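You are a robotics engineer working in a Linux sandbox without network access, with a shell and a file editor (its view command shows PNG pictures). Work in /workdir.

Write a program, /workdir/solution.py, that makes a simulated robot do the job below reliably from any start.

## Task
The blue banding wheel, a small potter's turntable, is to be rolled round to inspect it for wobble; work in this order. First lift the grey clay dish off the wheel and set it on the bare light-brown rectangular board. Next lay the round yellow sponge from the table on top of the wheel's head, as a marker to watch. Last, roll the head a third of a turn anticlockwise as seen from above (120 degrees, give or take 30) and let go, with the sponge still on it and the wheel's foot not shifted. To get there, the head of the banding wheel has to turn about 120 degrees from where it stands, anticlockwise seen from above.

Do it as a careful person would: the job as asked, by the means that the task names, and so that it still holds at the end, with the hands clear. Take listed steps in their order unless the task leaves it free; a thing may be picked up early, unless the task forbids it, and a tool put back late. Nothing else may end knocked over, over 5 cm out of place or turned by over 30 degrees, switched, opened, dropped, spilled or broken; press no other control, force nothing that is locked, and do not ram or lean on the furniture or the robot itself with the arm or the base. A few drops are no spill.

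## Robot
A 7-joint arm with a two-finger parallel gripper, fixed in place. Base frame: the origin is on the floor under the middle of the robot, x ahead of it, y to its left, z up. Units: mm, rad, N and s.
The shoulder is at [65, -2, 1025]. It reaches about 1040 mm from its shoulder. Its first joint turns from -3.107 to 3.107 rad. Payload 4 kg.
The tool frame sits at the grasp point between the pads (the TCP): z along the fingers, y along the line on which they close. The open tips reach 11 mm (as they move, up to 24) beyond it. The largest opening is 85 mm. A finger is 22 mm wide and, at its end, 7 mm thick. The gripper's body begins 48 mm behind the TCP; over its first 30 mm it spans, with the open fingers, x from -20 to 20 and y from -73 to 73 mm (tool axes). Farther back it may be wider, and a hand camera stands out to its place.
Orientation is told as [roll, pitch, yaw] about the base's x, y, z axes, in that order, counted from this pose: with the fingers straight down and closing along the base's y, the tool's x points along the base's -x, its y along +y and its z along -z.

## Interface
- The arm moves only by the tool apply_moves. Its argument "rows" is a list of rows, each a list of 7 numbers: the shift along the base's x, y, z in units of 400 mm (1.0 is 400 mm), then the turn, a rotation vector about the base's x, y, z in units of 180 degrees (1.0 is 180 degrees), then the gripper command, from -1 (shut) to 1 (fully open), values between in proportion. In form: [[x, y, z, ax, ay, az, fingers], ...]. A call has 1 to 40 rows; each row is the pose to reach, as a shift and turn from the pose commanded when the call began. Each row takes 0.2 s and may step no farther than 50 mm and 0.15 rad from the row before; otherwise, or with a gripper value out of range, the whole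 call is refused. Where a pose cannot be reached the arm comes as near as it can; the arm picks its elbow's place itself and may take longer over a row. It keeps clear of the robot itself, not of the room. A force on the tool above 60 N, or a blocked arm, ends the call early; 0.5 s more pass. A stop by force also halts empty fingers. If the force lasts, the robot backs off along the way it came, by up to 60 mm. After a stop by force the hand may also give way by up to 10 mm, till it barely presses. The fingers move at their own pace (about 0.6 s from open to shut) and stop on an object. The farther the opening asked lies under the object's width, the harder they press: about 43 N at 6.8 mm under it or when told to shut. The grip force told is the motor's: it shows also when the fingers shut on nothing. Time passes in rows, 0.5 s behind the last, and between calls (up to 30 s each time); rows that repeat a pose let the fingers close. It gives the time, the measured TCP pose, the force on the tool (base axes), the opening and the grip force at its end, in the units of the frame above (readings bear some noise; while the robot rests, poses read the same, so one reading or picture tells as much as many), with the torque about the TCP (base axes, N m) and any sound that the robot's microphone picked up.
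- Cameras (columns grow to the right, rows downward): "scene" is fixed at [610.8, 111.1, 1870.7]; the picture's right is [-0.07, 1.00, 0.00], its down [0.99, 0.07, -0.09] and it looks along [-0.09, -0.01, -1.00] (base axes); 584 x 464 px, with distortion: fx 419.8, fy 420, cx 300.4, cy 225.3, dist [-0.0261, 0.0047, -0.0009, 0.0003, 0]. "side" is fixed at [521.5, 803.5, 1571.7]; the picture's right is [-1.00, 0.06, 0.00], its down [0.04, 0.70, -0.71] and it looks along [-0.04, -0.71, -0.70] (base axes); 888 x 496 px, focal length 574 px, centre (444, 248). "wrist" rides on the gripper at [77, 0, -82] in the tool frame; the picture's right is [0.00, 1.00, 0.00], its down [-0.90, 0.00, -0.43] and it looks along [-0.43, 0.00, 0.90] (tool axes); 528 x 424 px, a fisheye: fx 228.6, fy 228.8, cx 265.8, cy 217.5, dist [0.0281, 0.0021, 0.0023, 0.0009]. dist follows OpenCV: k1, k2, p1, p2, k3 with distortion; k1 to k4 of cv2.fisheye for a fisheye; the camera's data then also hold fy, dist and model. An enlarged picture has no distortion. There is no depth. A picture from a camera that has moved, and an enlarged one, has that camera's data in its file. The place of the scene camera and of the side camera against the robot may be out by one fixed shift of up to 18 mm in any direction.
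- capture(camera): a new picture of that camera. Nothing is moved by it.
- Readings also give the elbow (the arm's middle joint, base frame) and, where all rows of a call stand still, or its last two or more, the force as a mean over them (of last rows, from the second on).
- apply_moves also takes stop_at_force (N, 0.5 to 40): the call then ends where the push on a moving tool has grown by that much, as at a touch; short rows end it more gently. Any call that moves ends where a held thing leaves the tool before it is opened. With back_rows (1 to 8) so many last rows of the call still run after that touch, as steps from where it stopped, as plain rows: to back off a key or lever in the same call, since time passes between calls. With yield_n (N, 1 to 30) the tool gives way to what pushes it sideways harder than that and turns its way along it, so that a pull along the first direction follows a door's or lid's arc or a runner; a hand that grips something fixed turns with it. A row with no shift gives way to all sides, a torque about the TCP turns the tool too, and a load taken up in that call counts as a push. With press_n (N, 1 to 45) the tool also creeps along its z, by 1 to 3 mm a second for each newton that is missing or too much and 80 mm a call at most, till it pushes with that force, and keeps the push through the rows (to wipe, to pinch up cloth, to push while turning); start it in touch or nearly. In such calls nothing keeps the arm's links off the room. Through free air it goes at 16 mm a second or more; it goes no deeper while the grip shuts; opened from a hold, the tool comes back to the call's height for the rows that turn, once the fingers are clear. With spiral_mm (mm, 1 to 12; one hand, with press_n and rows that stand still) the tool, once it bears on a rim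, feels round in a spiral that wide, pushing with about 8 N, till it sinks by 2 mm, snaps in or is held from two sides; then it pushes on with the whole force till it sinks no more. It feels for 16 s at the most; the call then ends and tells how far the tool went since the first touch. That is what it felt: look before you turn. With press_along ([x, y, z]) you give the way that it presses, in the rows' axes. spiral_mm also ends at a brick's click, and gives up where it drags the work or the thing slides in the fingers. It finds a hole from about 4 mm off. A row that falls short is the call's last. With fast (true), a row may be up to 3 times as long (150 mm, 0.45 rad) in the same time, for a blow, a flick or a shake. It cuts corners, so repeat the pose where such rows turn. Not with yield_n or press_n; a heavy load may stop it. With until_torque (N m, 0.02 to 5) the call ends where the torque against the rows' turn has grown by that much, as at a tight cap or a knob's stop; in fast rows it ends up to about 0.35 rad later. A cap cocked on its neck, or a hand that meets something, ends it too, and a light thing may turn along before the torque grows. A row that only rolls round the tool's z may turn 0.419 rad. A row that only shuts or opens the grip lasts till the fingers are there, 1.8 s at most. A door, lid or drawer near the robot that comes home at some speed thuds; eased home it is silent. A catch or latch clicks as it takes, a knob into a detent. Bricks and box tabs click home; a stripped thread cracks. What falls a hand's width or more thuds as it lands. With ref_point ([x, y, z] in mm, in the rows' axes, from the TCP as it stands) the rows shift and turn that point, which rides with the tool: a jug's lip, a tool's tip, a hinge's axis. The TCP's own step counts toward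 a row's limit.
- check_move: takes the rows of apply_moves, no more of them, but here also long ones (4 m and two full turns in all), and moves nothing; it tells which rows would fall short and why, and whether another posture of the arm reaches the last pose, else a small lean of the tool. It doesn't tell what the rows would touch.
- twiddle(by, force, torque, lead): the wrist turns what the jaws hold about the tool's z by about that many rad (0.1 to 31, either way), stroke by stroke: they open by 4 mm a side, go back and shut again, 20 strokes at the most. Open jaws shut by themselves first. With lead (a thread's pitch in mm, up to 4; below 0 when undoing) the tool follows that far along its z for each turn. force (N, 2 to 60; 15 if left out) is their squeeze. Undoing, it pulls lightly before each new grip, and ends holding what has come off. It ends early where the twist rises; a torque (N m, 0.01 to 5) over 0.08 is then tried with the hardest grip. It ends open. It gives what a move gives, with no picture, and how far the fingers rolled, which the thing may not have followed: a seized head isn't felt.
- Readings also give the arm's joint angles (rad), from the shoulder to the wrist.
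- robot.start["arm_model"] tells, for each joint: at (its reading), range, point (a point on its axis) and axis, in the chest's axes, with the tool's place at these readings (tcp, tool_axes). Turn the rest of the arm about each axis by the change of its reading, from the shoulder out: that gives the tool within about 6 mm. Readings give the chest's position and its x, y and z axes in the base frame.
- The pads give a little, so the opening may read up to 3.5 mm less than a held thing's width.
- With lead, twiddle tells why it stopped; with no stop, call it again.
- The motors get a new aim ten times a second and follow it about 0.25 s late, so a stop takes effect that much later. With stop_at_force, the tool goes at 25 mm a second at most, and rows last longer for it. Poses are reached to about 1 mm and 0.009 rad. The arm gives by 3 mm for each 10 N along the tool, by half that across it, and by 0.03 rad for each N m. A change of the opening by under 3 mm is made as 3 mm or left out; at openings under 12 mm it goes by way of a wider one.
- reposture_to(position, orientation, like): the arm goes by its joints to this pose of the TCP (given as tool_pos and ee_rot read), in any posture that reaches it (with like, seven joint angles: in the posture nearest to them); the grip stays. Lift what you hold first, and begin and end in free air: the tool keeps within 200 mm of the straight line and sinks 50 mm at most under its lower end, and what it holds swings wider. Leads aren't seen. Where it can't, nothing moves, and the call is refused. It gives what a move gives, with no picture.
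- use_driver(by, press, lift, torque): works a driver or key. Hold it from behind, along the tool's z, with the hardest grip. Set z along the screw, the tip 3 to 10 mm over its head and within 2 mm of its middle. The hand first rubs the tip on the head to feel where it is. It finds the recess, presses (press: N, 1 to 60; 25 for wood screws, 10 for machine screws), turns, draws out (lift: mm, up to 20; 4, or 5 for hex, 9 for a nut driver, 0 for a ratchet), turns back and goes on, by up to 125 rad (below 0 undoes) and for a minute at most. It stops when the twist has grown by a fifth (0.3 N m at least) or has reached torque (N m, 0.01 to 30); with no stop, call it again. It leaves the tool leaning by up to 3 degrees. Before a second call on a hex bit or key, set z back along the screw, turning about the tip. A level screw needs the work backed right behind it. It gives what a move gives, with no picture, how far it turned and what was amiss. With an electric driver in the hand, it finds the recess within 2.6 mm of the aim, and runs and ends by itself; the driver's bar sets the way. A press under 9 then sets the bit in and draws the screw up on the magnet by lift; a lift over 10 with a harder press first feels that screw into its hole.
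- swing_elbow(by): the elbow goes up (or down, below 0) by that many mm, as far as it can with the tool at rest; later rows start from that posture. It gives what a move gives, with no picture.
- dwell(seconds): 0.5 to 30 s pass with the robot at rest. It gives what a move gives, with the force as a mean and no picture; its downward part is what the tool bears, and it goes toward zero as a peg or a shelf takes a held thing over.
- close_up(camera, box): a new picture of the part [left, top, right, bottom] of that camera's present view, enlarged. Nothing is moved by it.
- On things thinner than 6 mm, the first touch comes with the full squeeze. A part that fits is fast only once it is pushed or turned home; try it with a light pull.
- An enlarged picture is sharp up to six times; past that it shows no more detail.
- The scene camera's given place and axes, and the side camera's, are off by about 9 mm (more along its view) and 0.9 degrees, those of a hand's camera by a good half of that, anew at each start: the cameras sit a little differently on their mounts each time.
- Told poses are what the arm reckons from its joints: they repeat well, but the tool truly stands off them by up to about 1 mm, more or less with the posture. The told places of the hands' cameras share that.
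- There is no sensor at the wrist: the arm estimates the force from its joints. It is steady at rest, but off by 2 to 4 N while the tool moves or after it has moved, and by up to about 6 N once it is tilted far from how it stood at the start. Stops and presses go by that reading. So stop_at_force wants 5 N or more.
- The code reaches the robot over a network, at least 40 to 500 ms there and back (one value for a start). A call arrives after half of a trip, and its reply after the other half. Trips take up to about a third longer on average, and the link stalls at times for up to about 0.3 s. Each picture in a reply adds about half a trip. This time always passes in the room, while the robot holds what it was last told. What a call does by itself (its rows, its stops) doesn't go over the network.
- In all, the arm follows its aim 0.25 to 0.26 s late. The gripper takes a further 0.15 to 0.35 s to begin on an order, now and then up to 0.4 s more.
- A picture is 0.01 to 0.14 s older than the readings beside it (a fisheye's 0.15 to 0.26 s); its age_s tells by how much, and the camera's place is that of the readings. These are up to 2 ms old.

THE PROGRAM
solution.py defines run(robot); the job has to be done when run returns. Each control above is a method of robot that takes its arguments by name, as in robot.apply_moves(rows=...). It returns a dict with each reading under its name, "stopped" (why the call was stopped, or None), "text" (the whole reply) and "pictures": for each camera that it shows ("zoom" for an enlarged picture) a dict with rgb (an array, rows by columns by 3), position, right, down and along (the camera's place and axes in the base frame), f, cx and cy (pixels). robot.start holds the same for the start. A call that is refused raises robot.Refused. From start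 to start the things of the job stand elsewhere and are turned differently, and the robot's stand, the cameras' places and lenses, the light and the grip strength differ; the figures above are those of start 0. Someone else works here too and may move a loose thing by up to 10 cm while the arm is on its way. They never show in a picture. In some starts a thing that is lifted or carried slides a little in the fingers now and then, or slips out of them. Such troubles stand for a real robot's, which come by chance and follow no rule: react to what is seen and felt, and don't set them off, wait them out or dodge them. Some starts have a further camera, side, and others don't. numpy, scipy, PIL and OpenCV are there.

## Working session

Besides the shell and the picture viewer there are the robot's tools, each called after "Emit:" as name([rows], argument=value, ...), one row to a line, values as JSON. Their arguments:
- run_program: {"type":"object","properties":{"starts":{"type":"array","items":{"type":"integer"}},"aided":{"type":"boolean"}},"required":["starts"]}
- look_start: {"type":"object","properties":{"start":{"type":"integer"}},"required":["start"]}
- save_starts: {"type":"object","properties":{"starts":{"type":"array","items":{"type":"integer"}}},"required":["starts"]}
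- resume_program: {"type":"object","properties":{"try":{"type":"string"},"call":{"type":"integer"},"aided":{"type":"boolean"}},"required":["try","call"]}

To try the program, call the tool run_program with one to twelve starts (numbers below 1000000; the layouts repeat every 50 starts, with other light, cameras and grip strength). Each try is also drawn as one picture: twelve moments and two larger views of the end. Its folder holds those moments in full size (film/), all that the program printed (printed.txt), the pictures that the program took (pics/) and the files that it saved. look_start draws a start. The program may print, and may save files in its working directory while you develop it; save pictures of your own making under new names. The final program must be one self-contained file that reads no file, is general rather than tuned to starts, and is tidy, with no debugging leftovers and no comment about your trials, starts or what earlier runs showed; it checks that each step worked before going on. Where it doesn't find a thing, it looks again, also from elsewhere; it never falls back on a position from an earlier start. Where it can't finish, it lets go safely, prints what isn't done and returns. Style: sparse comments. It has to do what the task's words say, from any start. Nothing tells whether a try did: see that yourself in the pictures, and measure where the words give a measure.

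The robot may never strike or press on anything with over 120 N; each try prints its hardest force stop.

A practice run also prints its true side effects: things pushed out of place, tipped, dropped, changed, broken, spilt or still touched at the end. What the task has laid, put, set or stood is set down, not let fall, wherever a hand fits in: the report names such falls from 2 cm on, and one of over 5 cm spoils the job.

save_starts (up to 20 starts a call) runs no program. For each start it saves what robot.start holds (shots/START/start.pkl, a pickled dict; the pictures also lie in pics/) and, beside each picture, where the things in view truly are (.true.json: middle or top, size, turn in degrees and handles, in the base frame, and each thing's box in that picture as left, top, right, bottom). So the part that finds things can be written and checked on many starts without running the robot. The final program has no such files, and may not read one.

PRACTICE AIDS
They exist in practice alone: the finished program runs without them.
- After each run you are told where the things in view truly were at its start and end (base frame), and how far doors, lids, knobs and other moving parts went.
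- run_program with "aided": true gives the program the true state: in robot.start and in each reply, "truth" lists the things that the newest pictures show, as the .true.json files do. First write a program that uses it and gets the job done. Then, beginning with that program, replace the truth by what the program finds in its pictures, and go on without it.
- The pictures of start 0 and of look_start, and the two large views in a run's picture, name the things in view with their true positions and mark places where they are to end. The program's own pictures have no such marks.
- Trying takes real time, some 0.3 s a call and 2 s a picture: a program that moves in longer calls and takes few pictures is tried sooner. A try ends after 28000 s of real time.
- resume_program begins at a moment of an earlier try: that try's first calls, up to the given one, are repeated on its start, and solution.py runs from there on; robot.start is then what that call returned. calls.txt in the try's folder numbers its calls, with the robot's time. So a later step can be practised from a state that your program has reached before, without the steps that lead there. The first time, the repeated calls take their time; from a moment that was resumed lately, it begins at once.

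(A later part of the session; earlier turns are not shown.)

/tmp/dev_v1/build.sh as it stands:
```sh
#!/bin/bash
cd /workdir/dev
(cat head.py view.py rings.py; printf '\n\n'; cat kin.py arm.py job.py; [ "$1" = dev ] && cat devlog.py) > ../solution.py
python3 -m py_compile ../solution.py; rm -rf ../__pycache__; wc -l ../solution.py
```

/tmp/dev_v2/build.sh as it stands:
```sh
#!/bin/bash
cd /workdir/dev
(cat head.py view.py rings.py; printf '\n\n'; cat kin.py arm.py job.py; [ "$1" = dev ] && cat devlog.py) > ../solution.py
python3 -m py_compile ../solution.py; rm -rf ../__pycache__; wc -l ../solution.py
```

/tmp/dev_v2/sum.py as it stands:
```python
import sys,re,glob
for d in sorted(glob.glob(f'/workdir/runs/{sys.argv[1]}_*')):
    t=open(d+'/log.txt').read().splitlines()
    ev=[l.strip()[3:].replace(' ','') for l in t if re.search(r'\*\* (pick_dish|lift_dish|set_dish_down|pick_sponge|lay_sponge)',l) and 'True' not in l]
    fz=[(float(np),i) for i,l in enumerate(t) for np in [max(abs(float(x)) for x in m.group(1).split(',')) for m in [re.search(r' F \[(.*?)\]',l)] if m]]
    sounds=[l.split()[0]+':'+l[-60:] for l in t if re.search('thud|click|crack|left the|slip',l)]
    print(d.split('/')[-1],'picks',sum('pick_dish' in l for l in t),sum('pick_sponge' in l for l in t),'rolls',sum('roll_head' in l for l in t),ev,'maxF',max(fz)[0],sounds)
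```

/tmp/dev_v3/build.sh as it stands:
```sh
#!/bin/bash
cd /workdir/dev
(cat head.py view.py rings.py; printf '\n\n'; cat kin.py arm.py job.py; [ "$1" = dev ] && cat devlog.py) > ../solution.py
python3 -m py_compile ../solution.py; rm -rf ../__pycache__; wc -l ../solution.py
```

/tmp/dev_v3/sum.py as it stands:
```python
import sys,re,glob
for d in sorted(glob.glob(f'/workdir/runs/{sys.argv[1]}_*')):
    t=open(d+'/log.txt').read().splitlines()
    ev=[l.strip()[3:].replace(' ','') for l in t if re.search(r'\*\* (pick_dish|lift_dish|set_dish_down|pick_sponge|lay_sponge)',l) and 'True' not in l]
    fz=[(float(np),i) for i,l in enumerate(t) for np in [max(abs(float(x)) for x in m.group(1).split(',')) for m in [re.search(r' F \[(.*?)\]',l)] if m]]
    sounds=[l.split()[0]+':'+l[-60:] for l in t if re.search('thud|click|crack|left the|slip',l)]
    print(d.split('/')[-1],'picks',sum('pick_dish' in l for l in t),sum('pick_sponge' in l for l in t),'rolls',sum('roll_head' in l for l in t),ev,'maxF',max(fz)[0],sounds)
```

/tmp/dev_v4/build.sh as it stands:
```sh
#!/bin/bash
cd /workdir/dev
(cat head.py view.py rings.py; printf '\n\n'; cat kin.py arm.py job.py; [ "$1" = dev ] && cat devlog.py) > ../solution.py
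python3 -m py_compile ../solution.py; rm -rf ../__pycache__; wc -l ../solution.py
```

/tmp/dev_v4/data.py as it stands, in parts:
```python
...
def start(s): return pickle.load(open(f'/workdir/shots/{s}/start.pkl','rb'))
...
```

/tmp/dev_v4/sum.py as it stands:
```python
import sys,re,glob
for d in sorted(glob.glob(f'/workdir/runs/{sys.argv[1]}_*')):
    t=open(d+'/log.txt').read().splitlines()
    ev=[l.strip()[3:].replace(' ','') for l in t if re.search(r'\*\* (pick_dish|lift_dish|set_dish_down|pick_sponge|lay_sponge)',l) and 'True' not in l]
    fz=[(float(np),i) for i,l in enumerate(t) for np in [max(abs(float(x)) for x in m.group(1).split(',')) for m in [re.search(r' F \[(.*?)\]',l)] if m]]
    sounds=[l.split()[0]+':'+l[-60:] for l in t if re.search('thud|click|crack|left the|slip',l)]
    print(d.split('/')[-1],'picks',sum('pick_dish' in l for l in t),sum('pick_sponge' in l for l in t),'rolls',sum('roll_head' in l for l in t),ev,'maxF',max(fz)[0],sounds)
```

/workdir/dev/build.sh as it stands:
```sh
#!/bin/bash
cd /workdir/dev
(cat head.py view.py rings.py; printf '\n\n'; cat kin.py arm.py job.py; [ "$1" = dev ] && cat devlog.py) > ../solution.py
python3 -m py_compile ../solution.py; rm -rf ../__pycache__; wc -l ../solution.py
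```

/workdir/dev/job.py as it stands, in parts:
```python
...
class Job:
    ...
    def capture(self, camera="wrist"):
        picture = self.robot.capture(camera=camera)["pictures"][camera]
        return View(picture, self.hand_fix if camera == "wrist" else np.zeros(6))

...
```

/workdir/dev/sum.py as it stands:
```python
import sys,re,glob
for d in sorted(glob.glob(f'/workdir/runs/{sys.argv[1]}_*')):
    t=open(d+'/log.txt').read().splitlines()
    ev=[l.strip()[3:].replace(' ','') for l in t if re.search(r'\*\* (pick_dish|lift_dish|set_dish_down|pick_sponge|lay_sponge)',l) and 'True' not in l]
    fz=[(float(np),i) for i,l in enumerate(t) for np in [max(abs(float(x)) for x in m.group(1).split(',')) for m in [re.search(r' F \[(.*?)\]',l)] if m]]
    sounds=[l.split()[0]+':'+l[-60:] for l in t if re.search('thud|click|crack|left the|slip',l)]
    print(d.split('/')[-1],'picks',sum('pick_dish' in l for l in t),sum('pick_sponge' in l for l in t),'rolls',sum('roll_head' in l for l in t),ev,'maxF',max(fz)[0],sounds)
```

```bash
cd /workdir && cat > solution.py <<'EOF'
def run(robot):
    print(robot.start["text"][:700])
    print([(t["name"], t.get("centre")) for t in robot.capture(camera="scene").get("truth", []) if "dish" in t["name"]])
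EOF
```

```text
(no output)
```

Emit:
resume_program(try="022_start22", call=27, aided=true)

```text
start 22: the program ran to its end; ended at 71 s after 1 calls; force stops 0; side effects: dish is still touched; picture: runs/026_start22/film.png
truly, at the start (base frame, mm): clay dish middle [605.0, 315.0, 892.0], turned -90.0 degrees; spare board middle [396.0, -17.0, 783.0], turned -61.0 degrees; round sponge middle [831.0, -120.0, 798.0]; banding wheel top [605.0, 315.0, 880.0], turned -90.0 degrees; head of the banding wheel middle [605.0, 315.0, 871.0], turned to -0.0 degrees (shut 0.0, open 360.0)
truly, at the end (base frame, mm): clay dish middle [607.0, 323.0, 937.0], turned -91.0 degrees; spare board middle [396.0, -17.0, 783.0], turned -61.0 degrees; round sponge middle [831.0, -120.0, 798.0]; banding wheel top [605.0, 315.0, 880.0], turned -91.0 degrees; head of the banding wheel middle [605.0, 315.0, 871.0], turned to -0.9 degrees (shut 0.0, open 360.0); banding wheel middle [605.0, 315.0, 811.0], turned -90.0 degrees; rolling pin middle [729.0, 72.0, 801.0], turned 44.0 degrees; clay scrap middle [749.0, -122.0, 783.0], turned -90.0 degrees; clay scrap middle [707.0, -155.0, 792.0], turned -87.0 degrees
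truly, parts that move: head of the banding wheel turns from 0 (shut) to 360 (open) degrees: -0 at the start, -0.9 to 0.3 on the way, -0.9 at the end
t: 70.7
tool_pos: [578.7, 238.9, 961.1]
ee_rot: [-1.018, -0.007, 2.791]
ft_force: [-0.1, -2.1, -3.9]
ft_torque: [0.06, -0.12, -0.24]
finger_gap: 4.8
finger_force: 24.4
joint angles: [-0.717, 1.005, -1.216, 1.861, -0.045, 0.283, -0.314]
elbow: [319.0, -238.9, 1254.8]
joints allow a turn about the tool's z of: [3.665, -4.538]
chest position: [0.1, 0.2, 1024.8]
chest axes: [[1.0, 0.0, -0.0001], [0.0, 1.0, 0.0], [0.0001, 0.0, 1.0]]
[('clay dish', [608.0, 323.0, 937.0])]
```

Emit:
resume_program(try="022_start22", call=28, aided=true)

```text
start 22: the program ran to its end; ended at 72 s after 1 calls; force stops 0; side effects: dish was dropped, not set down; clay dish was let fall 5 cm into its place; picture: runs/027_start22/film.png
truly, at the start (base frame, mm): clay dish middle [605.0, 315.0, 892.0], turned -90.0 degrees; spare board middle [396.0, -17.0, 783.0], turned -61.0 degrees; round sponge middle [831.0, -120.0, 798.0]; banding wheel top [605.0, 315.0, 880.0], turned -90.0 degrees; head of the banding wheel middle [605.0, 315.0, 871.0], turned to -0.0 degrees (shut 0.0, open 360.0)
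truly, at the end (base frame, mm): clay dish middle [610.0, 330.0, 892.0], turned -91.0 degrees; spare board middle [396.0, -17.0, 783.0], turned -61.0 degrees; round sponge middle [831.0, -120.0, 798.0]; banding wheel top [605.0, 315.0, 880.0], turned -91.0 degrees; head of the banding wheel middle [605.0, 315.0, 871.0], turned to -0.9 degrees (shut 0.0, open 360.0); banding wheel middle [605.0, 315.0, 811.0], turned -90.0 degrees; rolling pin middle [729.0, 72.0, 801.0], turned 44.0 degrees; clay scrap middle [749.0, -122.0, 783.0], turned -90.0 degrees; clay scrap middle [707.0, -155.0, 792.0], turned -87.0 degrees
truly, parts that move: head of the banding wheel turns from 0 (shut) to 360 (open) degrees: -0 at the start, -0.9 to -0 on the way, -0.9 at the end
t: 71.3
tool_pos: [578.6, 237.6, 961.2]
ee_rot: [-1.021, -0.005, 2.789]
ft_force: [-0.8, -2.0, -0.7]
ft_torque: [0.16, -0.26, -0.24]
finger_gap: 0.0
finger_force: 21.5
joint angles: [-0.723, 1.011, -1.22, 1.862, -0.044, 0.281, -0.309]
elbow: [319.0, -240.9, 1252.8]
joints allow a turn about the tool's z of: [3.665, -4.538]
chest position: [0.0, 0.2, 1024.8]
chest axes: [[1.0, 0.0, 0.0], [0.0, 1.0, 0.0], [0.0, 0.0, 1.0]]
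stopped in row 1: the held thing left the tool; the commanded pose is now the measured one
[('clay dish', [610.0, 330.0, 892.0])]
```

```bash
cd /workdir && grep -E "^(2[0-9]|3[0-3]) " runs/025_start22/log.txt | cut -c1-200; python3 dev/sum.py 025; for r in 015 016; do python3 dev/sum.py $r | grep -v "picks 1 1"; done; for d in runs/01[56]_*; do echo -n "$(basename $d | cut -c10-) "; grep -B1 "lift_dish" $d/log.txt | head -1 | sed 's/.*gap/gap/; s/ q .*//' | tr '\n' '|'; done
```

```text
20 reposture_to 0 {} t 58.1 [556.5, 176.7, 999.5] [-1.032, 0.0, 2.791] F [1.1, -2.5, -1.3] gap 17.6 0.0 q [-0.93, 0.96, -1.32, 1.88, -0.07, 0.43, -0.27]   
21 apply_moves 2 {} t 59.2 [556.1, 176.6, 955.4] [-1.033, 0.0, 2.793] F [0.1, -3.2, 0.0] gap 17.6 0.0 q [-0.9, 1.05, -1.26, 1.92, -0.03, 0.35, -0.22]   
22 capture {'camera': 'wrist'}
23 apply_moves 6 {'stop_at_force': 9} t 62.2 [566.8, 204.2, 921.7] [-1.025, -0.004, 2.792] F [0.5, -3.1, 0.4] gap 17.6 0.0 q [-0.8, 1.1, -1.2, 1.92, -0.02, 0.26, -0.21]   
24 apply_moves 5 {'stop_at_force': 9} t 64.1 [573.5, 224.8, 909.6] [-1.028, 0.005, 2.794] F [-1.4, -3.1, -0.7] gap 17.6 0.1 q [-0.74, 1.12, -1.18, 1.91, -0.02, 0.2, -0.2]   
25 apply_moves 5 {'stop_at_force': 9} t 65.8 [579.4, 238.7, 909.1] [-1.029, -0.003, 2.794] F [-0.7, -2.5, -1.0] gap 18.0 0.5 q [-0.7, 1.13, -1.17, 1.89, -0.03, 0.19, -0.22]   
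26 apply_moves 3 {} t 67.5 [579.4, 238.8, 909.5] [-1.036, -0.002, 2.794] F [-0.2, -2.0, 0.5] gap 5.3 24.5 q [-0.7, 1.13, -1.17, 1.89, -0.02, 0.19, -0.21]   
27 apply_moves 6 {} t 69.4 [579.0, 238.6, 961.2] [-1.025, 0.0, 2.794] F [-0.1, -3.7, -2.3] gap 5.3 24.5 q [-0.72, 1.01, -1.21, 1.86, -0.08, 0.28, -0.27]   
28 apply_moves 11 {} t 72.3 [508.8, 49.2, 960.6] [-1.028, 0.004, 2.792] F [0.6, -1.4, -4.1] gap 4.4 22.8 q [-1.25, 1.09, -1.34, 1.93, 0.03, 0.63, -0.12]   
29 apply_moves 6 {} t 74.2 [443.9, -32.7, 961.8] [-1.031, -0.003, 2.791] F [0.1, -2.2, -2.7] gap 4.4 22.7 q [-1.52, 1.11, -1.37, 1.94, 0.06, 0.85, -0.03]   
30 apply_moves 6 {} t 76.1 [375.6, -114.4, 961.3] [-1.031, -0.003, 2.791] F [-1.6, -1.2, -3.1] gap 4.0 22.8 q [-1.75, 1.15, -1.38, 1.87, 0.1, 1.11, 0.07]   
31 capture {'camera': 'wrist'}
32 apply_moves 10 {} t 80.2 [371.4, -97.8, 843.8] [-1.024, 0.005, 2.792] F [-0.4, -2.4, -3.1] gap 4.0 23.4 q [-1.7, 1.33, -1.19, 1.96, 0.28, 0.9, 0.16]   
33 apply_moves 12 {'stop_at_force': 14} t 83.3 [370.6, -98.8, 817.7] [-1.051, 0.005, 2.792] F [-0.4, -2.7, 2.6] gap 4.4 23.1 q [-1.7, 1.4, -1.15, 1.94, 0.3, 0.89, 0.2]   
025_start131 picks 1 1 rolls 1 [] maxF 6.6 []
025_start22 picks 1 1 rolls 1 [] maxF 5.7 []
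025_start31 picks 1 1 rolls 1 [] maxF 6.4 []
025_start81 picks 1 1 rolls 1 [] maxF 6.9 []
13 gap 6.0 38.5|18 gap 5.3 42.8|54 gap 4.4 20.6|60 gap 6.1 27.5|61 gap 5.5 37.7|62 gap 4.8 34.9|63 gap 4.8 39.3|64 gap 4.4 31.3|65 gap 4.8 37.8|66 gap 5.7 31.7|67 gap 6.1 31.4|68 gap 4.3 24.8|100 gap 5.6 35.8|101 gap 4.3 32.6|102 gap 5.1 2.8|103 gap 5.6 28.7|104 gap 4.3 28.1|105 gap 4.8 25.6|106 gap 4.7 37.4|107 gap 5.1 29.1|108 gap 5.4 43.4|109 gap 4.9 18.9|119 gap 5.3 41.9|69 gap 4.0 40.9|
```

```bash
cd /workdir/dev && ./build.sh && awk 'length>120{print FILENAME": "FNR": "length}' ../solution.py; md5sum ../solution.py
```

```text
921 ../solution.py
6c39f049fd232fdc43b38e3a69ad55b3  ../solution.py
```

Emit:
run_program(starts=[40,41,42,43,44,45,46,47,48,49])

```text
start 40: the program ran to its end; ended at 147 s after 68 calls; force stops 0; side effects: none; picture: runs/028_start40/film.png
truly, at the start (base frame, mm): clay dish middle [700.0, 403.0, 892.0], turned -90.0 degrees; spare board middle [487.0, 73.0, 783.0], turned 175.0 degrees; round sponge middle [881.0, -70.0, 798.0]; banding wheel top [700.0, 403.0, 880.0], turned -90.0 degrees; head of the banding wheel middle [700.0, 403.0, 871.0], turned to -0.0 degrees (shut 0.0, open 360.0)
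truly, at the end (base frame, mm): clay dish middle [487.0, 72.0, 799.0], turned -80.0 degrees; spare board middle [487.0, 73.0, 783.0], turned 175.0 degrees; round sponge middle [699.0, 430.0, 898.0]; banding wheel top [700.0, 403.0, 880.0], turned 29.0 degrees; head of the banding wheel middle [700.0, 403.0, 871.0], turned to 118.9 degrees (shut 0.0, open 360.0); banding wheel middle [700.0, 403.0, 811.0], turned -90.0 degrees; rolling pin middle [824.0, 160.0, 801.0], turned 44.0 degrees
truly, parts that move: head of the banding wheel turns from 0 (shut) to 360 (open) degrees: -0 at the start, -0.2 to 121 on the way, 118.9 at the end; lever of the tile press turns from 0 (shut) to 88 (open) degrees: -0 at the start, -0 to -0 on the way, -0 at the end; lifting knob of the tile press slides from 0 (shut) to 10 (open) mm: -0 at the start, -0 to -0 on the way, -0 at the end
The head has turned by 116 degrees.

start 41: the program ran to its end; ended at 180 s after 68 calls; force stops 0; side effects: none; picture: runs/028_start41/film.png
truly, at the start (base frame, mm): clay dish middle [585.0, 365.0, 892.0], turned -90.0 degrees; spare board middle [419.0, 77.0, 783.0], turned -100.0 degrees; round sponge middle [831.0, -70.0, 798.0]; banding wheel top [585.0, 365.0, 880.0], turned -90.0 degrees; head of the banding wheel middle [585.0, 365.0, 871.0], turned to -0.0 degrees (shut 0.0, open 360.0)
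truly, at the end (base frame, mm): clay dish middle [418.0, 74.0, 799.0], turned -91.0 degrees; spare board middle [419.0, 77.0, 783.0], turned -100.0 degrees; round sponge middle [585.0, 392.0, 898.0]; banding wheel top [585.0, 365.0, 880.0], turned 28.0 degrees; head of the banding wheel middle [585.0, 365.0, 871.0], turned to 117.9 degrees (shut 0.0, open 360.0); banding wheel middle [585.0, 365.0, 811.0], turned -90.0 degrees; rolling pin middle [709.0, 122.0, 801.0], turned 44.0 degrees
truly, parts that move: head of the banding wheel turns from 0 (shut) to 360 (open) degrees: -0 at the start, -0.5 to 119.6 on the way, 117.9 at the end; lever of the tile press turns from 0 (shut) to 88 (open) degrees: -0 at the start, -0 to -0 on the way, -0 at the end; lifting knob of the tile press slides from 0 (shut) to 10 (open) mm: -0 at the start, -0 to -0 on the way, -0 at the end
The head has turned by 115 degrees.

start 42: the program ran to its end; ended at 155 s after 69 calls; force stops 0; side effects: none; picture: runs/028_start42/film.png
truly, at the start (base frame, mm): clay dish middle [700.0, 415.0, 892.0], turned -90.0 degrees; spare board middle [431.0, 330.0, 783.0], turned -86.0 degrees; round sponge middle [881.0, -70.0, 798.0]; banding wheel top [700.0, 415.0, 880.0], turned -90.0 degrees; head of the banding wheel middle [700.0, 415.0, 871.0], turned to -0.0 degrees (shut 0.0, open 360.0)
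truly, at the end (base frame, mm): clay dish middle [437.0, 328.0, 799.0], turned -100.0 degrees; spare board middle [431.0, 330.0, 783.0], turned -86.0 degrees; round sponge middle [700.0, 441.0, 898.0]; banding wheel top [700.0, 415.0, 880.0], turned 27.0 degrees; head of the banding wheel middle [700.0, 415.0, 871.0], turned to 116.6 degrees (shut 0.0, open 360.0); banding wheel middle [700.0, 415.0, 811.0], turned -90.0 degrees; rolling pin middle [824.0, 172.0, 801.0], turned 44.0 degrees
truly, parts that move: head of the banding wheel turns from 0 (shut) to 360 (open) degrees: -0 at the start, -0.9 to 117.9 on the way, 116.6 at the end; lever of the tile press turns from 0 (shut) to 88 (open) degrees: -0 at the start, -0 to -0 on the way, -0 at the end; lifting knob of the tile press slides from 0 (shut) to 10 (open) mm: -0 at the start, -0 to -0 on the way, -0 at the end
The head has turned by 114 degrees.

start 43: the program ran to its end; ended at 164 s after 68 calls; force stops 0; side effects: none; picture: runs/028_start43/film.png
truly, at the start (base frame, mm): clay dish middle [650.0, 408.0, 892.0], turned -90.0 degrees; spare board middle [412.0, 52.0, 783.0], turned -96.0 degrees; round sponge middle [831.0, -70.0, 798.0]; banding wheel top [650.0, 408.0, 880.0], turned -90.0 degrees; head of the banding wheel middle [650.0, 408.0, 871.0], turned to -0.0 degrees (shut 0.0, open 360.0)
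truly, at the end (base frame, mm): clay dish middle [416.0, 51.0, 799.0], turned -91.0 degrees; spare board middle [412.0, 52.0, 783.0], turned -96.0 degrees; round sponge middle [649.0, 435.0, 898.0]; banding wheel top [650.0, 408.0, 880.0], turned 28.0 degrees; head of the banding wheel middle [650.0, 408.0, 871.0], turned to 117.5 degrees (shut 0.0, open 360.0); banding wheel middle [650.0, 408.0, 811.0], turned -90.0 degrees; rolling pin middle [774.0, 164.0, 801.0], turned 44.0 degrees
truly, parts that move: head of the banding wheel turns from 0 (shut) to 360 (open) degrees: -0 at the start, -1.5 to 119.2 on the way, 117.5 at the end; lever of the tile press turns from 0 (shut) to 88 (open) degrees: -0 at the start, -0 to -0 on the way, -0 at the end; lifting knob of the tile press slides from 0 (shut) to 10 (open) mm: -0 at the start, -0 to -0 on the way, -0 at the end
The head has turned by 115 degrees.

start 44: the program ran to its end; ended at 170 s after 70 calls; force stops 0; side effects: none; picture: runs/028_start44/film.png
truly, at the start (base frame, mm): clay dish middle [650.0, 460.0, 892.0], turned -90.0 degrees; spare board middle [456.0, 132.0, 783.0], turned -79.0 degrees; round sponge middle [831.0, -20.0, 798.0]; banding wheel top [650.0, 460.0, 880.0], turned -90.0 degrees; head of the banding wheel middle [650.0, 460.0, 871.0], turned to -0.0 degrees (shut 0.0, open 360.0)
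truly, at the end (base frame, mm): clay dish middle [462.0, 133.0, 799.0], turned -81.0 degrees; spare board middle [456.0, 132.0, 783.0], turned -79.0 degrees; round sponge middle [643.0, 485.0, 898.0]; banding wheel top [650.0, 460.0, 880.0], turned 29.0 degrees; head of the banding wheel middle [650.0, 460.0, 871.0], turned to 118.8 degrees (shut 0.0, open 360.0); banding wheel middle [650.0, 460.0, 811.0], turned -90.0 degrees; rolling pin middle [774.0, 217.0, 801.0], turned 44.0 degrees
truly, parts that move: head of the banding wheel turns from 0 (shut) to 360 (open) degrees: -0 at the start, -1.2 to 120.5 on the way, 118.8 at the end; lever of the tile press turns from 0 (shut) to 88 (open) degrees: -0 at the start, -0 to -0 on the way, -0 at the end; lifting knob of the tile press slides from 0 (shut) to 10 (open) mm: -0 at the start, -0 to -0 on the way, -0 at the end
The head has turned by 116 degrees.

start 45: the program ran to its end; ended at 182 s after 69 calls; force stops 0; side effects: none; picture: runs/028_start45/film.png
truly, at the start (base frame, mm): clay dish middle [612.0, 365.0, 892.0], turned -90.0 degrees; spare board middle [391.0, -85.0, 783.0], turned -64.0 degrees; round sponge middle [831.0, -70.0, 798.0]; banding wheel top [612.0, 365.0, 880.0], turned -90.0 degrees; head of the banding wheel middle [612.0, 365.0, 871.0], turned to -0.0 degrees (shut 0.0, open 360.0)
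truly, at the end (base frame, mm): clay dish middle [396.0, -70.0, 799.0], turned -95.0 degrees; spare board middle [391.0, -85.0, 783.0], turned -64.0 degrees; round sponge middle [608.0, 390.0, 898.0]; banding wheel top [612.0, 365.0, 880.0], turned 29.0 degrees; head of the banding wheel middle [612.0, 365.0, 871.0], turned to 118.6 degrees (shut 0.0, open 360.0); banding wheel middle [612.0, 365.0, 811.0], turned -90.0 degrees; rolling pin middle [736.0, 122.0, 801.0], turned 44.0 degrees
truly, parts that move: head of the banding wheel turns from 0 (shut) to 360 (open) degrees: -0 at the start, -1.2 to 118.8 on the way, 118.6 at the end; lever of the tile press turns from 0 (shut) to 88 (open) degrees: -0 at the start, -0 to -0 on the way, -0 at the end; lifting knob of the tile press slides from 0 (shut) to 10 (open) mm: -0 at the start, -0 to -0 on the way, -0 at the end
The head has turned by 116 degrees.

start 46: the program ran to its end; ended at 156 s after 70 calls; force stops 0; side effects: none; picture: runs/028_start46/film.png
truly, at the start (base frame, mm): clay dish middle [698.0, 365.0, 892.0], turned -90.0 degrees; spare board middle [353.0, 4.0, 783.0], turned 65.0 degrees; round sponge middle [781.0, -70.0, 798.0]; banding wheel top [698.0, 365.0, 880.0], turned -90.0 degrees; head of the banding wheel middle [698.0, 365.0, 871.0], turned to -0.0 degrees (shut 0.0, open 360.0)
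truly, at the end (base frame, mm): clay dish middle [341.0, 7.0, 799.0], turned -89.0 degrees; spare board middle [353.0, 4.0, 783.0], turned 65.0 degrees; round sponge middle [698.0, 390.0, 898.0]; banding wheel top [698.0, 365.0, 880.0], turned 28.0 degrees; head of the banding wheel middle [698.0, 365.0, 871.0], turned to 118.5 degrees (shut 0.0, open 360.0); banding wheel middle [698.0, 365.0, 811.0], turned -90.0 degrees; rolling pin middle [822.0, 122.0, 801.0], turned 44.0 degrees; lever of the tile press middle [907.0, 545.0, 834.0], turned to -0.0 degrees (shut 0.0, open 88.0); lifting knob of the tile press middle [950.0, 516.0, 809.0], slid to -0.0 (shut 0.0, open 10.0)
truly, parts that move: head of the banding wheel turns from 0 (shut) to 360 (open) degrees: -0 at the start, -0 to 119.9 on the way, 118.5 at the end; lever of the tile press turns from 0 (shut) to 88 (open) degrees: -0 at the start, -0 to -0 on the way, -0 at the end; lifting knob of the tile press slides from 0 (shut) to 10 (open) mm: -0 at the start, -0 to -0 on the way, -0 at the end
The head has turned by 112 degrees.

start 47: the program ran to its end; ended at 169 s after 69 calls; force stops 0; side effects: none; picture: runs/028_start47/film.png
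truly, at the start (base frame, mm): clay dish middle [772.0, 315.0, 892.0], turned -90.0 degrees; spare board middle [407.0, 94.0, 783.0], turned 23.0 degrees; round sponge middle [831.0, -120.0, 798.0]; banding wheel top [772.0, 315.0, 880.0], turned -90.0 degrees; head of the banding wheel middle [772.0, 315.0, 871.0], turned to -0.0 degrees (shut 0.0, open 360.0)
truly, at the end (base frame, mm): clay dish middle [410.0, 88.0, 799.0], turned -61.0 degrees; spare board middle [407.0, 94.0, 783.0], turned 23.0 degrees; round sponge middle [774.0, 341.0, 898.0]; banding wheel top [772.0, 315.0, 880.0], turned 26.0 degrees; head of the banding wheel middle [772.0, 315.0, 871.0], turned to 115.9 degrees (shut 0.0, open 360.0); banding wheel middle [772.0, 315.0, 811.0], turned -90.0 degrees; rolling pin middle [896.0, 72.0, 801.0], turned 44.0 degrees; lever of the tile press middle [957.0, 495.0, 834.0], turned to -0.0 degrees (shut 0.0, open 88.0); lifting knob of the tile press middle [1000.0, 466.0, 809.0], slid to -0.0 (shut 0.0, open 10.0)
truly, parts that move: head of the banding wheel turns from 0 (shut) to 360 (open) degrees: -0 at the start, -0.7 to 117.6 on the way, 115.9 at the end; lever of the tile press turns from 0 (shut) to 88 (open) degrees: -0 at the start, -0 to -0 on the way, -0 at the end; lifting knob of the tile press slides from 0 (shut) to 10 (open) mm: -0 at the start, -0 to -0 on the way, -0 at the end
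The head has turned by 113 degrees.

start 48: the program ran to its end; ended at 153 s after 69 calls; force stops 0; side effects: none; picture: runs/028_start48/film.png
truly, at the start (base frame, mm): clay dish middle [672.0, 315.0, 892.0], turned -90.0 degrees; spare board middle [402.0, 274.0, 783.0], turned 173.0 degrees; round sponge middle [781.0, -120.0, 798.0]; banding wheel top [672.0, 315.0, 880.0], turned -90.0 degrees; head of the banding wheel middle [672.0, 315.0, 871.0], turned to -0.0 degrees (shut 0.0, open 360.0); clay scrap middle [629.0, -175.0, 783.0], turned -90.0 degrees; clay scrap middle [658.0, -155.0, 792.0], turned -87.0 degrees; clay scrap middle [670.0, -153.0, 783.0], turned -90.0 degrees; clay scrap middle [698.0, -149.0, 790.0], turned -90.0 degrees; paper pattern middle [670.0, -310.0, 781.0], its own corners [[541.0, -273.0, 780.0], [618.0, -431.0, 780.0], [789.0, -348.0, 786.0], [727.0, -220.0, 787.0]], 100% lying open; clay scrap middle [697.0, -192.0, 783.0], turned -90.0 degrees; clay scrap middle [698.0, -153.0, 783.0], turned -90.0 degrees; clay scrap middle [699.0, -122.0, 783.0], turned -90.0 degrees; clay scrap middle [730.0, -168.0, 789.0], turned -89.0 degrees; clay scrap middle [734.0, -162.0, 783.0], turned -90.0 degrees; clay scrap middle [748.0, -143.0, 783.0], turned -90.0 degrees
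truly, at the end (base frame, mm): clay dish middle [403.0, 273.0, 799.0], turned -100.0 degrees; spare board middle [402.0, 274.0, 783.0], turned 173.0 degrees; round sponge middle [670.0, 341.0, 898.0]; banding wheel top [672.0, 315.0, 880.0], turned 31.0 degrees; head of the banding wheel middle [672.0, 315.0, 871.0], turned to 120.9 degrees (shut 0.0, open 360.0); banding wheel middle [672.0, 315.0, 811.0], turned -90.0 degrees; rolling pin middle [796.0, 72.0, 801.0], turned 44.0 degrees; lever of the tile press middle [907.0, 495.0, 834.0], turned to -0.0 degrees (shut 0.0, open 88.0)
truly, parts that move: head of the banding wheel turns from 0 (shut) to 360 (open) degrees: -0 at the start, -0.4 to 122.2 on the way, 120.9 at the end; lever of the tile press turns from 0 (shut) to 88 (open) degrees: -0 at the start, -0 to -0 on the way, -0 at the end; lifting knob of the tile press slides from 0 (shut) to 10 (open) mm: -0 at the start, -0 to -0 on the way, -0 at the end
The head has turned by 117 degrees.

start 49: the program ran to its end; ended at 148 s after 69 calls; force stops 0; side effects: none; picture: runs/028_start49/film.png
truly, at the start (base frame, mm): clay dish middle [792.0, 315.0, 892.0], turned -90.0 degrees; spare board middle [469.0, 173.0, 783.0], turned -19.0 degrees; round sponge middle [831.0, -120.0, 798.0]; banding wheel top [792.0, 315.0, 880.0], turned -90.0 degrees; head of the banding wheel middle [792.0, 315.0, 871.0], turned to -0.0 degrees (shut 0.0, open 360.0); banding wheel middle [792.0, 315.0, 811.0], turned -90.0 degrees
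truly, at the end (base frame, mm): clay dish middle [470.0, 173.0, 799.0], turned -120.0 degrees; spare board middle [469.0, 173.0, 783.0], turned -18.0 degrees; round sponge middle [795.0, 342.0, 898.0]; banding wheel top [792.0, 315.0, 880.0], turned 29.0 degrees; head of the banding wheel middle [792.0, 315.0, 871.0], turned to 118.7 degrees (shut 0.0, open 360.0); banding wheel middle [792.0, 315.0, 811.0], turned -90.0 degrees; rolling pin middle [916.0, 72.0, 801.0], turned 44.0 degrees; lever of the tile press middle [957.0, 495.0, 834.0], turned to -0.0 degrees (shut 0.0, open 88.0); lifting knob of the tile press middle [1000.0, 466.0, 809.0], slid to -0.0 (shut 0.0, open 10.0)
truly, parts that move: head of the banding wheel turns from 0 (shut) to 360 (open) degrees: -0 at the start, -1.2 to 120.2 on the way, 118.7 at the end; lever of the tile press turns from 0 (shut) to 88 (open) degrees: -0 at the start, -0 to -0 on the way, -0 at the end; lifting knob of the tile press slides from 0 (shut) to 10 (open) mm: -0 at the start, -0 to -0 on the way, -0 at the end
The head has turned by 115 degrees.
```

Emit:
run_program(starts=[263,278,256,252,289,331,254,259,265,269,251,272])

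```text
start 263: the program ran to its end; ended at 150 s after 68 calls; force stops 0; side effects: none; picture: runs/029_start263/film.png
truly, at the start (base frame, mm): clay dish middle [728.0, 315.0, 892.0], turned -90.0 degrees; spare board middle [370.0, 206.0, 783.0], turned 5.0 degrees; round sponge middle [781.0, -120.0, 798.0]; banding wheel top [728.0, 315.0, 880.0], turned -90.0 degrees; head of the banding wheel middle [728.0, 315.0, 871.0], turned to -0.0 degrees (shut 0.0, open 360.0)
truly, at the end (base frame, mm): clay dish middle [371.0, 205.0, 799.0], turned -110.0 degrees; spare board middle [370.0, 206.0, 783.0], turned 5.0 degrees; round sponge middle [732.0, 342.0, 898.0]; banding wheel top [728.0, 315.0, 880.0], turned 28.0 degrees; head of the banding wheel middle [728.0, 315.0, 871.0], turned to 117.9 degrees (shut 0.0, open 360.0); banding wheel middle [728.0, 315.0, 811.0], turned -90.0 degrees; rolling pin middle [852.0, 72.0, 801.0], turned 44.0 degrees; lever of the tile press middle [907.0, 495.0, 834.0], turned to -0.0 degrees (shut 0.0, open 88.0); lifting knob of the tile press middle [950.0, 466.0, 809.0], slid to -0.0 (shut 0.0, open 10.0)
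truly, parts that move: head of the banding wheel turns from 0 (shut) to 360 (open) degrees: -0 at the start, -0.1 to 120.8 on the way, 117.9 at the end; lever of the tile press turns from 0 (shut) to 88 (open) degrees: -0 at the start, -0 to -0 on the way, -0 at the end; lifting knob of the tile press slides from 0 (shut) to 10 (open) mm: -0 at the start, -0 to -0 on the way, -0 at the end
The head has turned by 114 degrees.

start 278: the program ran to its end; ended at 147 s after 68 calls; force stops 0; side effects: none; picture: runs/029_start278/film.png
truly, at the start (base frame, mm): clay dish middle [653.0, 415.0, 892.0], turned -90.0 degrees; spare board middle [341.0, 160.0, 783.0], turned -97.0 degrees; round sponge middle [781.0, -20.0, 798.0]; banding wheel top [653.0, 415.0, 880.0], turned -90.0 degrees; head of the banding wheel middle [653.0, 415.0, 871.0], turned to -0.0 degrees (shut 0.0, open 360.0)
truly, at the end (base frame, mm): clay dish middle [343.0, 160.0, 799.0], turned -70.0 degrees; spare board middle [341.0, 160.0, 783.0], turned -97.0 degrees; round sponge middle [650.0, 441.0, 898.0]; banding wheel top [653.0, 415.0, 880.0], turned 23.0 degrees; head of the banding wheel middle [653.0, 415.0, 871.0], turned to 112.9 degrees (shut 0.0, open 360.0); banding wheel middle [653.0, 415.0, 811.0], turned -90.0 degrees; rolling pin middle [777.0, 172.0, 801.0], turned 44.0 degrees; lever of the tile press middle [907.0, 595.0, 834.0], turned to -0.0 degrees (shut 0.0, open 88.0)
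truly, parts that move: head of the banding wheel turns from 0 (shut) to 360 (open) degrees: -0 at the start, -3.1 to 114.8 on the way, 112.9 at the end; lever of the tile press turns from 0 (shut) to 88 (open) degrees: -0 at the start, -0 to -0 on the way, -0 at the end; lifting knob of the tile press slides from 0 (shut) to 10 (open) mm: -0 at the start, -0 to -0 on the way, -0 at the end
The head has turned by 112 degrees.

start 256: the program ran to its end; ended at 166 s after 69 calls; force stops 0; side effects: none; picture: runs/029_start256/film.png
truly, at the start (base frame, mm): clay dish middle [737.0, 415.0, 892.0], turned -90.0 degrees; spare board middle [401.0, 290.0, 783.0], turned 136.0 degrees; round sponge middle [831.0, -20.0, 798.0]; banding wheel top [737.0, 415.0, 880.0], turned -90.0 degrees; head of the banding wheel middle [737.0, 415.0, 871.0], turned to -0.0 degrees (shut 0.0, open 360.0); clay scrap middle [679.0, -75.0, 783.0], turned -90.0 degrees; clay scrap middle [708.0, -55.0, 792.0], turned -87.0 degrees; paper pattern middle [720.0, -210.0, 781.0], its own corners [[591.0, -173.0, 780.0], [668.0, -331.0, 780.0], [839.0, -248.0, 786.0], [777.0, -120.0, 787.0]], 100% lying open; clay scrap middle [720.0, -53.0, 783.0], turned -90.0 degrees; clay scrap middle [748.0, -49.0, 790.0], turned -90.0 degrees; clay scrap middle [747.0, -92.0, 783.0], turned -90.0 degrees; clay scrap middle [748.0, -53.0, 783.0], turned -90.0 degrees
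truly, at the end (base frame, mm): clay dish middle [402.0, 287.0, 799.0], turned -120.0 degrees; spare board middle [401.0, 290.0, 783.0], turned 136.0 degrees; round sponge middle [737.0, 442.0, 898.0]; banding wheel top [737.0, 415.0, 880.0], turned 27.0 degrees; head of the banding wheel middle [737.0, 415.0, 871.0], turned to 117.0 degrees (shut 0.0, open 360.0); banding wheel middle [737.0, 415.0, 811.0], turned -90.0 degrees; rolling pin middle [861.0, 172.0, 801.0], turned 44.0 degrees; lever of the tile press middle [957.0, 595.0, 834.0], turned to -0.0 degrees (shut 0.0, open 88.0)
truly, parts that move: head of the banding wheel turns from 0 (shut) to 360 (open) degrees: -0 at the start, -1.1 to 118.6 on the way, 117 at the end; lever of the tile press turns from 0 (shut) to 88 (open) degrees: -0 at the start, -0 to -0 on the way, -0 at the end; lifting knob of the tile press slides from 0 (shut) to 10 (open) mm: -0 at the start, -0 to -0 on the way, -0 at the end
The head has turned by 114 degrees.

start 252: the program ran to its end; ended at 169 s after 68 calls; force stops 0; side effects: none; picture: runs/029_start252/film.png
truly, at the start (base frame, mm): clay dish middle [810.0, 415.0, 892.0], turned -90.0 degrees; spare board middle [531.0, 303.0, 783.0], turned 24.0 degrees; round sponge middle [831.0, -20.0, 798.0]; banding wheel top [810.0, 415.0, 880.0], turned -90.0 degrees; head of the banding wheel middle [810.0, 415.0, 871.0], turned to -0.0 degrees (shut 0.0, open 360.0)
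truly, at the end (base frame, mm): clay dish middle [540.0, 293.0, 799.0], turned -112.0 degrees; spare board middle [531.0, 303.0, 783.0], turned 24.0 degrees; round sponge middle [811.0, 441.0, 898.0]; banding wheel top [810.0, 415.0, 880.0], turned 29.0 degrees; head of the banding wheel middle [810.0, 415.0, 871.0], turned to 119.4 degrees (shut 0.0, open 360.0); banding wheel middle [810.0, 415.0, 811.0], turned -90.0 degrees; rolling pin middle [934.0, 172.0, 801.0], turned 44.0 degrees; lever of the tile press middle [957.0, 595.0, 834.0], turned to -0.0 degrees (shut 0.0, open 88.0); lifting knob of the tile press middle [1000.0, 566.0, 809.0], slid to -0.0 (shut 0.0, open 10.0)
truly, parts that move: head of the banding wheel turns from 0 (shut) to 360 (open) degrees: -0 at the start, -1.4 to 119.7 on the way, 119.4 at the end; lever of the tile press turns from 0 (shut) to 88 (open) degrees: -0 at the start, -0 to -0 on the way, -0 at the end; lifting knob of the tile press slides from 0 (shut) to 10 (open) mm: -0 at the start, -0 to -0 on the way, -0 at the end
The head has turned by 118 degrees.

start 289: the program ran to its end; ended at 166 s after 68 calls; force stops 0; side effects: none; picture: runs/029_start289/film.png
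truly, at the start (base frame, mm): clay dish middle [563.0, 365.0, 892.0], turned -90.0 degrees; spare board middle [316.0, 302.0, 783.0], turned -84.0 degrees; round sponge middle [781.0, -70.0, 798.0]; banding wheel top [563.0, 365.0, 880.0], turned -90.0 degrees; head of the banding wheel middle [563.0, 365.0, 871.0], turned to -0.0 degrees (shut 0.0, open 360.0)
truly, at the end (base frame, mm): clay dish middle [318.0, 298.0, 799.0], turned -50.0 degrees; spare board middle [316.0, 302.0, 783.0], turned -84.0 degrees; round sponge middle [560.0, 391.0, 898.0]; banding wheel top [563.0, 365.0, 880.0], turned 29.0 degrees; head of the banding wheel middle [563.0, 365.0, 871.0], turned to 118.8 degrees (shut 0.0, open 360.0); banding wheel middle [563.0, 365.0, 811.0], turned -90.0 degrees; rolling pin middle [687.0, 122.0, 801.0], turned 44.0 degrees
truly, parts that move: head of the banding wheel turns from 0 (shut) to 360 (open) degrees: -0 at the start, -0.8 to 121 on the way, 118.8 at the end; lever of the tile press turns from 0 (shut) to 88 (open) degrees: -0 at the start, -0 to -0 on the way, -0 at the end; lifting knob of the tile press slides from 0 (shut) to 10 (open) mm: -0 at the start, -0 to -0 on the way, -0 at the end
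The head has turned by 117 degrees.

start 331: the program ran to its end; ended at 145 s after 69 calls; force stops 0; side effects: none; picture: runs/029_start331/film.png
truly, at the start (base frame, mm): clay dish middle [278.0, 865.0, 892.0], turned -45.0 degrees; spare board middle [87.0, 572.0, 783.0], turned -80.0 degrees; round sponge middle [637.0, 609.0, 798.0]; banding wheel top [278.0, 865.0, 880.0], turned -45.0 degrees; head of the banding wheel middle [278.0, 865.0, 871.0], turned to -0.0 degrees (shut 0.0, open 360.0)
truly, at the end (base frame, mm): clay dish middle [91.0, 571.0, 799.0], turned 5.0 degrees; spare board middle [87.0, 572.0, 783.0], turned -80.0 degrees; round sponge middle [258.0, 885.0, 898.0]; banding wheel top [278.0, 865.0, 880.0], turned 73.0 degrees; head of the banding wheel middle [278.0, 865.0, 871.0], turned to 118.1 degrees (shut 0.0, open 360.0); banding wheel middle [278.0, 865.0, 811.0], turned -45.0 degrees; rolling pin middle [538.0, 782.0, 801.0], turned 89.0 degrees; lever of the tile press middle [291.0, 1133.0, 834.0], turned to -0.0 degrees (shut 0.0, open 88.0); lifting knob of the tile press middle [341.0, 1143.0, 809.0], slid to -0.0 (shut 0.0, open 10.0)
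truly, parts that move: head of the banding wheel turns from 0 (shut) to 360 (open) degrees: -0 at the start, -0.1 to 119.4 on the way, 118.1 at the end; lever of the tile press turns from 0 (shut) to 88 (open) degrees: -0 at the start, -0 to -0 on the way, -0 at the end; lifting knob of the tile press slides from 0 (shut) to 10 (open) mm: -0 at the start, -0 to -0 on the way, -0 at the end
The head has turned by 114 degrees.

start 254: the program ran to its end; ended at 161 s after 70 calls; force stops 0; side effects: none; picture: runs/029_start254/film.png
truly, at the start (base frame, mm): clay dish middle [528.0, 415.0, 892.0], turned -90.0 degrees; spare board middle [341.0, 69.0, 783.0], turned 79.0 degrees; round sponge middle [781.0, -20.0, 798.0]; banding wheel top [528.0, 415.0, 880.0], turned -90.0 degrees; head of the banding wheel middle [528.0, 415.0, 871.0], turned to -0.0 degrees (shut 0.0, open 360.0); rolling pin middle [653.0, 172.0, 801.0], turned 44.0 degrees; banding wheel middle [528.0, 415.0, 811.0], turned -90.0 degrees
truly, at the end (base frame, mm): clay dish middle [339.0, 69.0, 799.0], turned -90.0 degrees; spare board middle [341.0, 69.0, 783.0], turned 79.0 degrees; round sponge middle [524.0, 441.0, 898.0]; banding wheel top [528.0, 415.0, 880.0], turned 30.0 degrees; head of the banding wheel middle [528.0, 415.0, 871.0], turned to 120.3 degrees (shut 0.0, open 360.0); banding wheel middle [528.0, 415.0, 811.0], turned -90.0 degrees; rolling pin middle [653.0, 172.0, 801.0], turned 44.0 degrees
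truly, parts that move: head of the banding wheel turns from 0 (shut) to 360 (open) degrees: -0 at the start, -0.3 to 121.3 on the way, 120.3 at the end; lever of the tile press turns from 0 (shut) to 88 (open) degrees: -0 at the start, -0 to -0 on the way, -0 at the end; lifting knob of the tile press slides from 0 (shut) to 10 (open) mm: -0 at the start, -0 to -0 on the way, -0 at the end
The head has turned by 118 degrees.

start 259: the program ran to its end; ended at 153 s after 70 calls; force stops 0; side effects: none; picture: runs/029_start259/film.png
truly, at the start (base frame, mm): clay dish middle [525.0, 365.0, 892.0], turned -90.0 degrees; spare board middle [343.0, -84.0, 783.0], turned -74.0 degrees; round sponge middle [781.0, -70.0, 798.0]; banding wheel top [525.0, 365.0, 880.0], turned -90.0 degrees; head of the banding wheel middle [525.0, 365.0, 871.0], turned to -0.0 degrees (shut 0.0, open 360.0)
truly, at the end (base frame, mm): clay dish middle [340.0, -83.0, 799.0], turned -99.0 degrees; spare board middle [343.0, -84.0, 783.0], turned -74.0 degrees; round sponge middle [520.0, 390.0, 898.0]; banding wheel top [525.0, 365.0, 880.0], turned 27.0 degrees; head of the banding wheel middle [525.0, 365.0, 871.0], turned to 117.0 degrees (shut 0.0, open 360.0); banding wheel middle [525.0, 365.0, 811.0], turned -90.0 degrees; rolling pin middle [649.0, 122.0, 801.0], turned 44.0 degrees
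truly, parts that move: head of the banding wheel turns from 0 (shut) to 360 (open) degrees: -0 at the start, -0.3 to 118.5 on the way, 117 at the end; lever of the tile press turns from 0 (shut) to 88 (open) degrees: -0 at the start, -0 to -0 on the way, -0 at the end; lifting knob of the tile press slides from 0 (shut) to 10 (open) mm: -0 at the start, -0 to -0 on the way, -0 at the end
The head has turned by 113 degrees.

start 265: the program ran to its end; ended at 165 s after 68 calls; force stops 0; side effects: none; picture: runs/029_start265/film.png
truly, at the start (base frame, mm): clay dish middle [525.0, 365.0, 892.0], turned -90.0 degrees; spare board middle [343.0, 99.0, 783.0], turned -1.0 degrees; round sponge middle [781.0, -70.0, 798.0]; banding wheel top [525.0, 365.0, 880.0], turned -90.0 degrees; head of the banding wheel middle [525.0, 365.0, 871.0], turned to -0.0 degrees (shut 0.0, open 360.0)
truly, at the end (base frame, mm): clay dish middle [343.0, 98.0, 799.0], turned -80.0 degrees; spare board middle [343.0, 99.0, 783.0], turned -1.0 degrees; round sponge middle [521.0, 392.0, 898.0]; banding wheel top [525.0, 365.0, 880.0], turned 31.0 degrees; head of the banding wheel middle [525.0, 365.0, 871.0], turned to 120.8 degrees (shut 0.0, open 360.0); banding wheel middle [525.0, 365.0, 811.0], turned -90.0 degrees; rolling pin middle [649.0, 122.0, 801.0], turned 44.0 degrees
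truly, parts that move: head of the banding wheel turns from 0 (shut) to 360 (open) degrees: -0 at the start, -0.2 to 122.4 on the way, 120.8 at the end; lever of the tile press turns from 0 (shut) to 88 (open) degrees: -0 at the start, -0 to -0 on the way, -0 at the end; lifting knob of the tile press slides from 0 (shut) to 10 (open) mm: -0 at the start, -0 to -0 on the way, -0 at the end
The head has turned by 117 degrees.

start 269: the program ran to its end; ended at 157 s after 70 calls; force stops 0; side effects: none; picture: runs/029_start269/film.png
truly, at the start (base frame, mm): clay dish middle [881.0, 315.0, 892.0], turned -90.0 degrees; spare board middle [620.0, 196.0, 783.0], turned 97.0 degrees; round sponge middle [881.0, -120.0, 798.0]; banding wheel top [881.0, 315.0, 880.0], turned -90.0 degrees; head of the banding wheel middle [881.0, 315.0, 871.0], turned to -0.0 degrees (shut 0.0, open 360.0)
truly, at the end (base frame, mm): clay dish middle [620.0, 194.0, 799.0], turned -120.0 degrees; spare board middle [620.0, 196.0, 783.0], turned 97.0 degrees; round sponge middle [886.0, 342.0, 898.0]; banding wheel top [881.0, 315.0, 880.0], turned 24.0 degrees; head of the banding wheel middle [881.0, 315.0, 871.0], turned to 113.7 degrees (shut 0.0, open 360.0); banding wheel middle [881.0, 315.0, 811.0], turned -90.0 degrees; lever of the tile press middle [1007.0, 495.0, 834.0], turned to -0.0 degrees (shut 0.0, open 88.0); rolling pin middle [1005.0, 72.0, 801.0], turned 44.0 degrees; lifting knob of the tile press middle [1050.0, 466.0, 809.0], slid to -0.0 (shut 0.0, open 10.0)
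truly, parts that move: head of the banding wheel turns from 0 (shut) to 360 (open) degrees: -0 at the start, -2.8 to 115.6 on the way, 113.7 at the end; lever of the tile press turns from 0 (shut) to 88 (open) degrees: -0 at the start, -0 to -0 on the way, -0 at the end; lifting knob of the tile press slides from 0 (shut) to 10 (open) mm: -0 at the start, -0 to -0 on the way, -0 at the end
The head has turned by 113 degrees.

start 251: the program ran to its end; ended at 173 s after 70 calls; force stops 0; side effects: none; picture: runs/029_start251/film.png
truly, at the start (base frame, mm): clay dish middle [843.0, 365.0, 892.0], turned -90.0 degrees; spare board middle [416.0, 82.0, 783.0], turned 57.0 degrees; round sponge middle [831.0, -70.0, 798.0]; banding wheel top [843.0, 365.0, 880.0], turned -90.0 degrees; head of the banding wheel middle [843.0, 365.0, 871.0], turned to -0.0 degrees (shut 0.0, open 360.0); clay scrap middle [679.0, -126.0, 783.0], turned -90.0 degrees; clay scrap middle [707.0, -105.0, 792.0], turned -87.0 degrees; clay scrap middle [720.0, -103.0, 783.0], turned -90.0 degrees; paper pattern middle [720.0, -260.0, 781.0], its own corners [[591.0, -223.0, 780.0], [668.0, -381.0, 780.0], [839.0, -298.0, 786.0], [777.0, -170.0, 787.0]], 100% lying open
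truly, at the end (base frame, mm): clay dish middle [419.0, 82.0, 799.0], turned -49.0 degrees; spare board middle [416.0, 82.0, 783.0], turned 57.0 degrees; round sponge middle [842.0, 390.0, 898.0]; banding wheel top [843.0, 365.0, 880.0], turned 31.0 degrees; head of the banding wheel middle [843.0, 365.0, 871.0], turned to 120.6 degrees (shut 0.0, open 360.0); banding wheel middle [843.0, 365.0, 811.0], turned -90.0 degrees; lever of the tile press middle [957.0, 545.0, 834.0], turned to -0.0 degrees (shut 0.0, open 88.0); rolling pin middle [967.0, 122.0, 801.0], turned 44.0 degrees; lifting knob of the tile press middle [1000.0, 516.0, 809.0], slid to -0.0 (shut 0.0, open 10.0)
truly, parts that move: head of the banding wheel turns from 0 (shut) to 360 (open) degrees: -0 at the start, -0.2 to 122.7 on the way, 120.6 at the end; lever of the tile press turns from 0 (shut) to 88 (open) degrees: -0 at the start, -0 to -0 on the way, -0 at the end; lifting knob of the tile press slides from 0 (shut) to 10 (open) mm: -0 at the start, -0 to -0 on the way, -0 at the end; left table drawer slides from 0 (shut) to 330 (open) mm: 0 at the start, 0 to 0 on the way, 0 at the end
The head has turned by 118 degrees.

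start 272: the program ran to its end; ended at 171 s after 70 calls; force stops 0; side effects: none; picture: runs/029_start272/film.png
truly, at the start (base frame, mm): clay dish middle [605.0, 315.0, 892.0], turned -90.0 degrees; spare board middle [396.0, -17.0, 783.0], turned -61.0 degrees; round sponge middle [831.0, -120.0, 798.0]; banding wheel top [605.0, 315.0, 880.0], turned -90.0 degrees; head of the banding wheel middle [605.0, 315.0, 871.0], turned to -0.0 degrees (shut 0.0, open 360.0); banding wheel middle [605.0, 315.0, 811.0], turned -90.0 degrees
truly, at the end (base frame, mm): clay dish middle [395.0, -15.0, 799.0], turned -93.0 degrees; spare board middle [396.0, -17.0, 783.0], turned -61.0 degrees; round sponge middle [607.0, 342.0, 898.0]; banding wheel top [605.0, 315.0, 880.0], turned 25.0 degrees; head of the banding wheel middle [605.0, 315.0, 871.0], turned to 115.1 degrees (shut 0.0, open 360.0); banding wheel middle [605.0, 315.0, 811.0], turned -90.0 degrees; rolling pin middle [729.0, 72.0, 801.0], turned 44.0 degrees
truly, parts that move: head of the banding wheel turns from 0 (shut) to 360 (open) degrees: -0 at the start, -0.4 to 115.9 on the way, 115.1 at the end; lever of the tile press turns from 0 (shut) to 88 (open) degrees: -0 at the start, -0 to -0 on the way, -0 at the end; lifting knob of the tile press slides from 0 (shut) to 10 (open) mm: -0 at the start, -0 to -0 on the way, -0 at the end
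The head has turned by 112 degrees.
```

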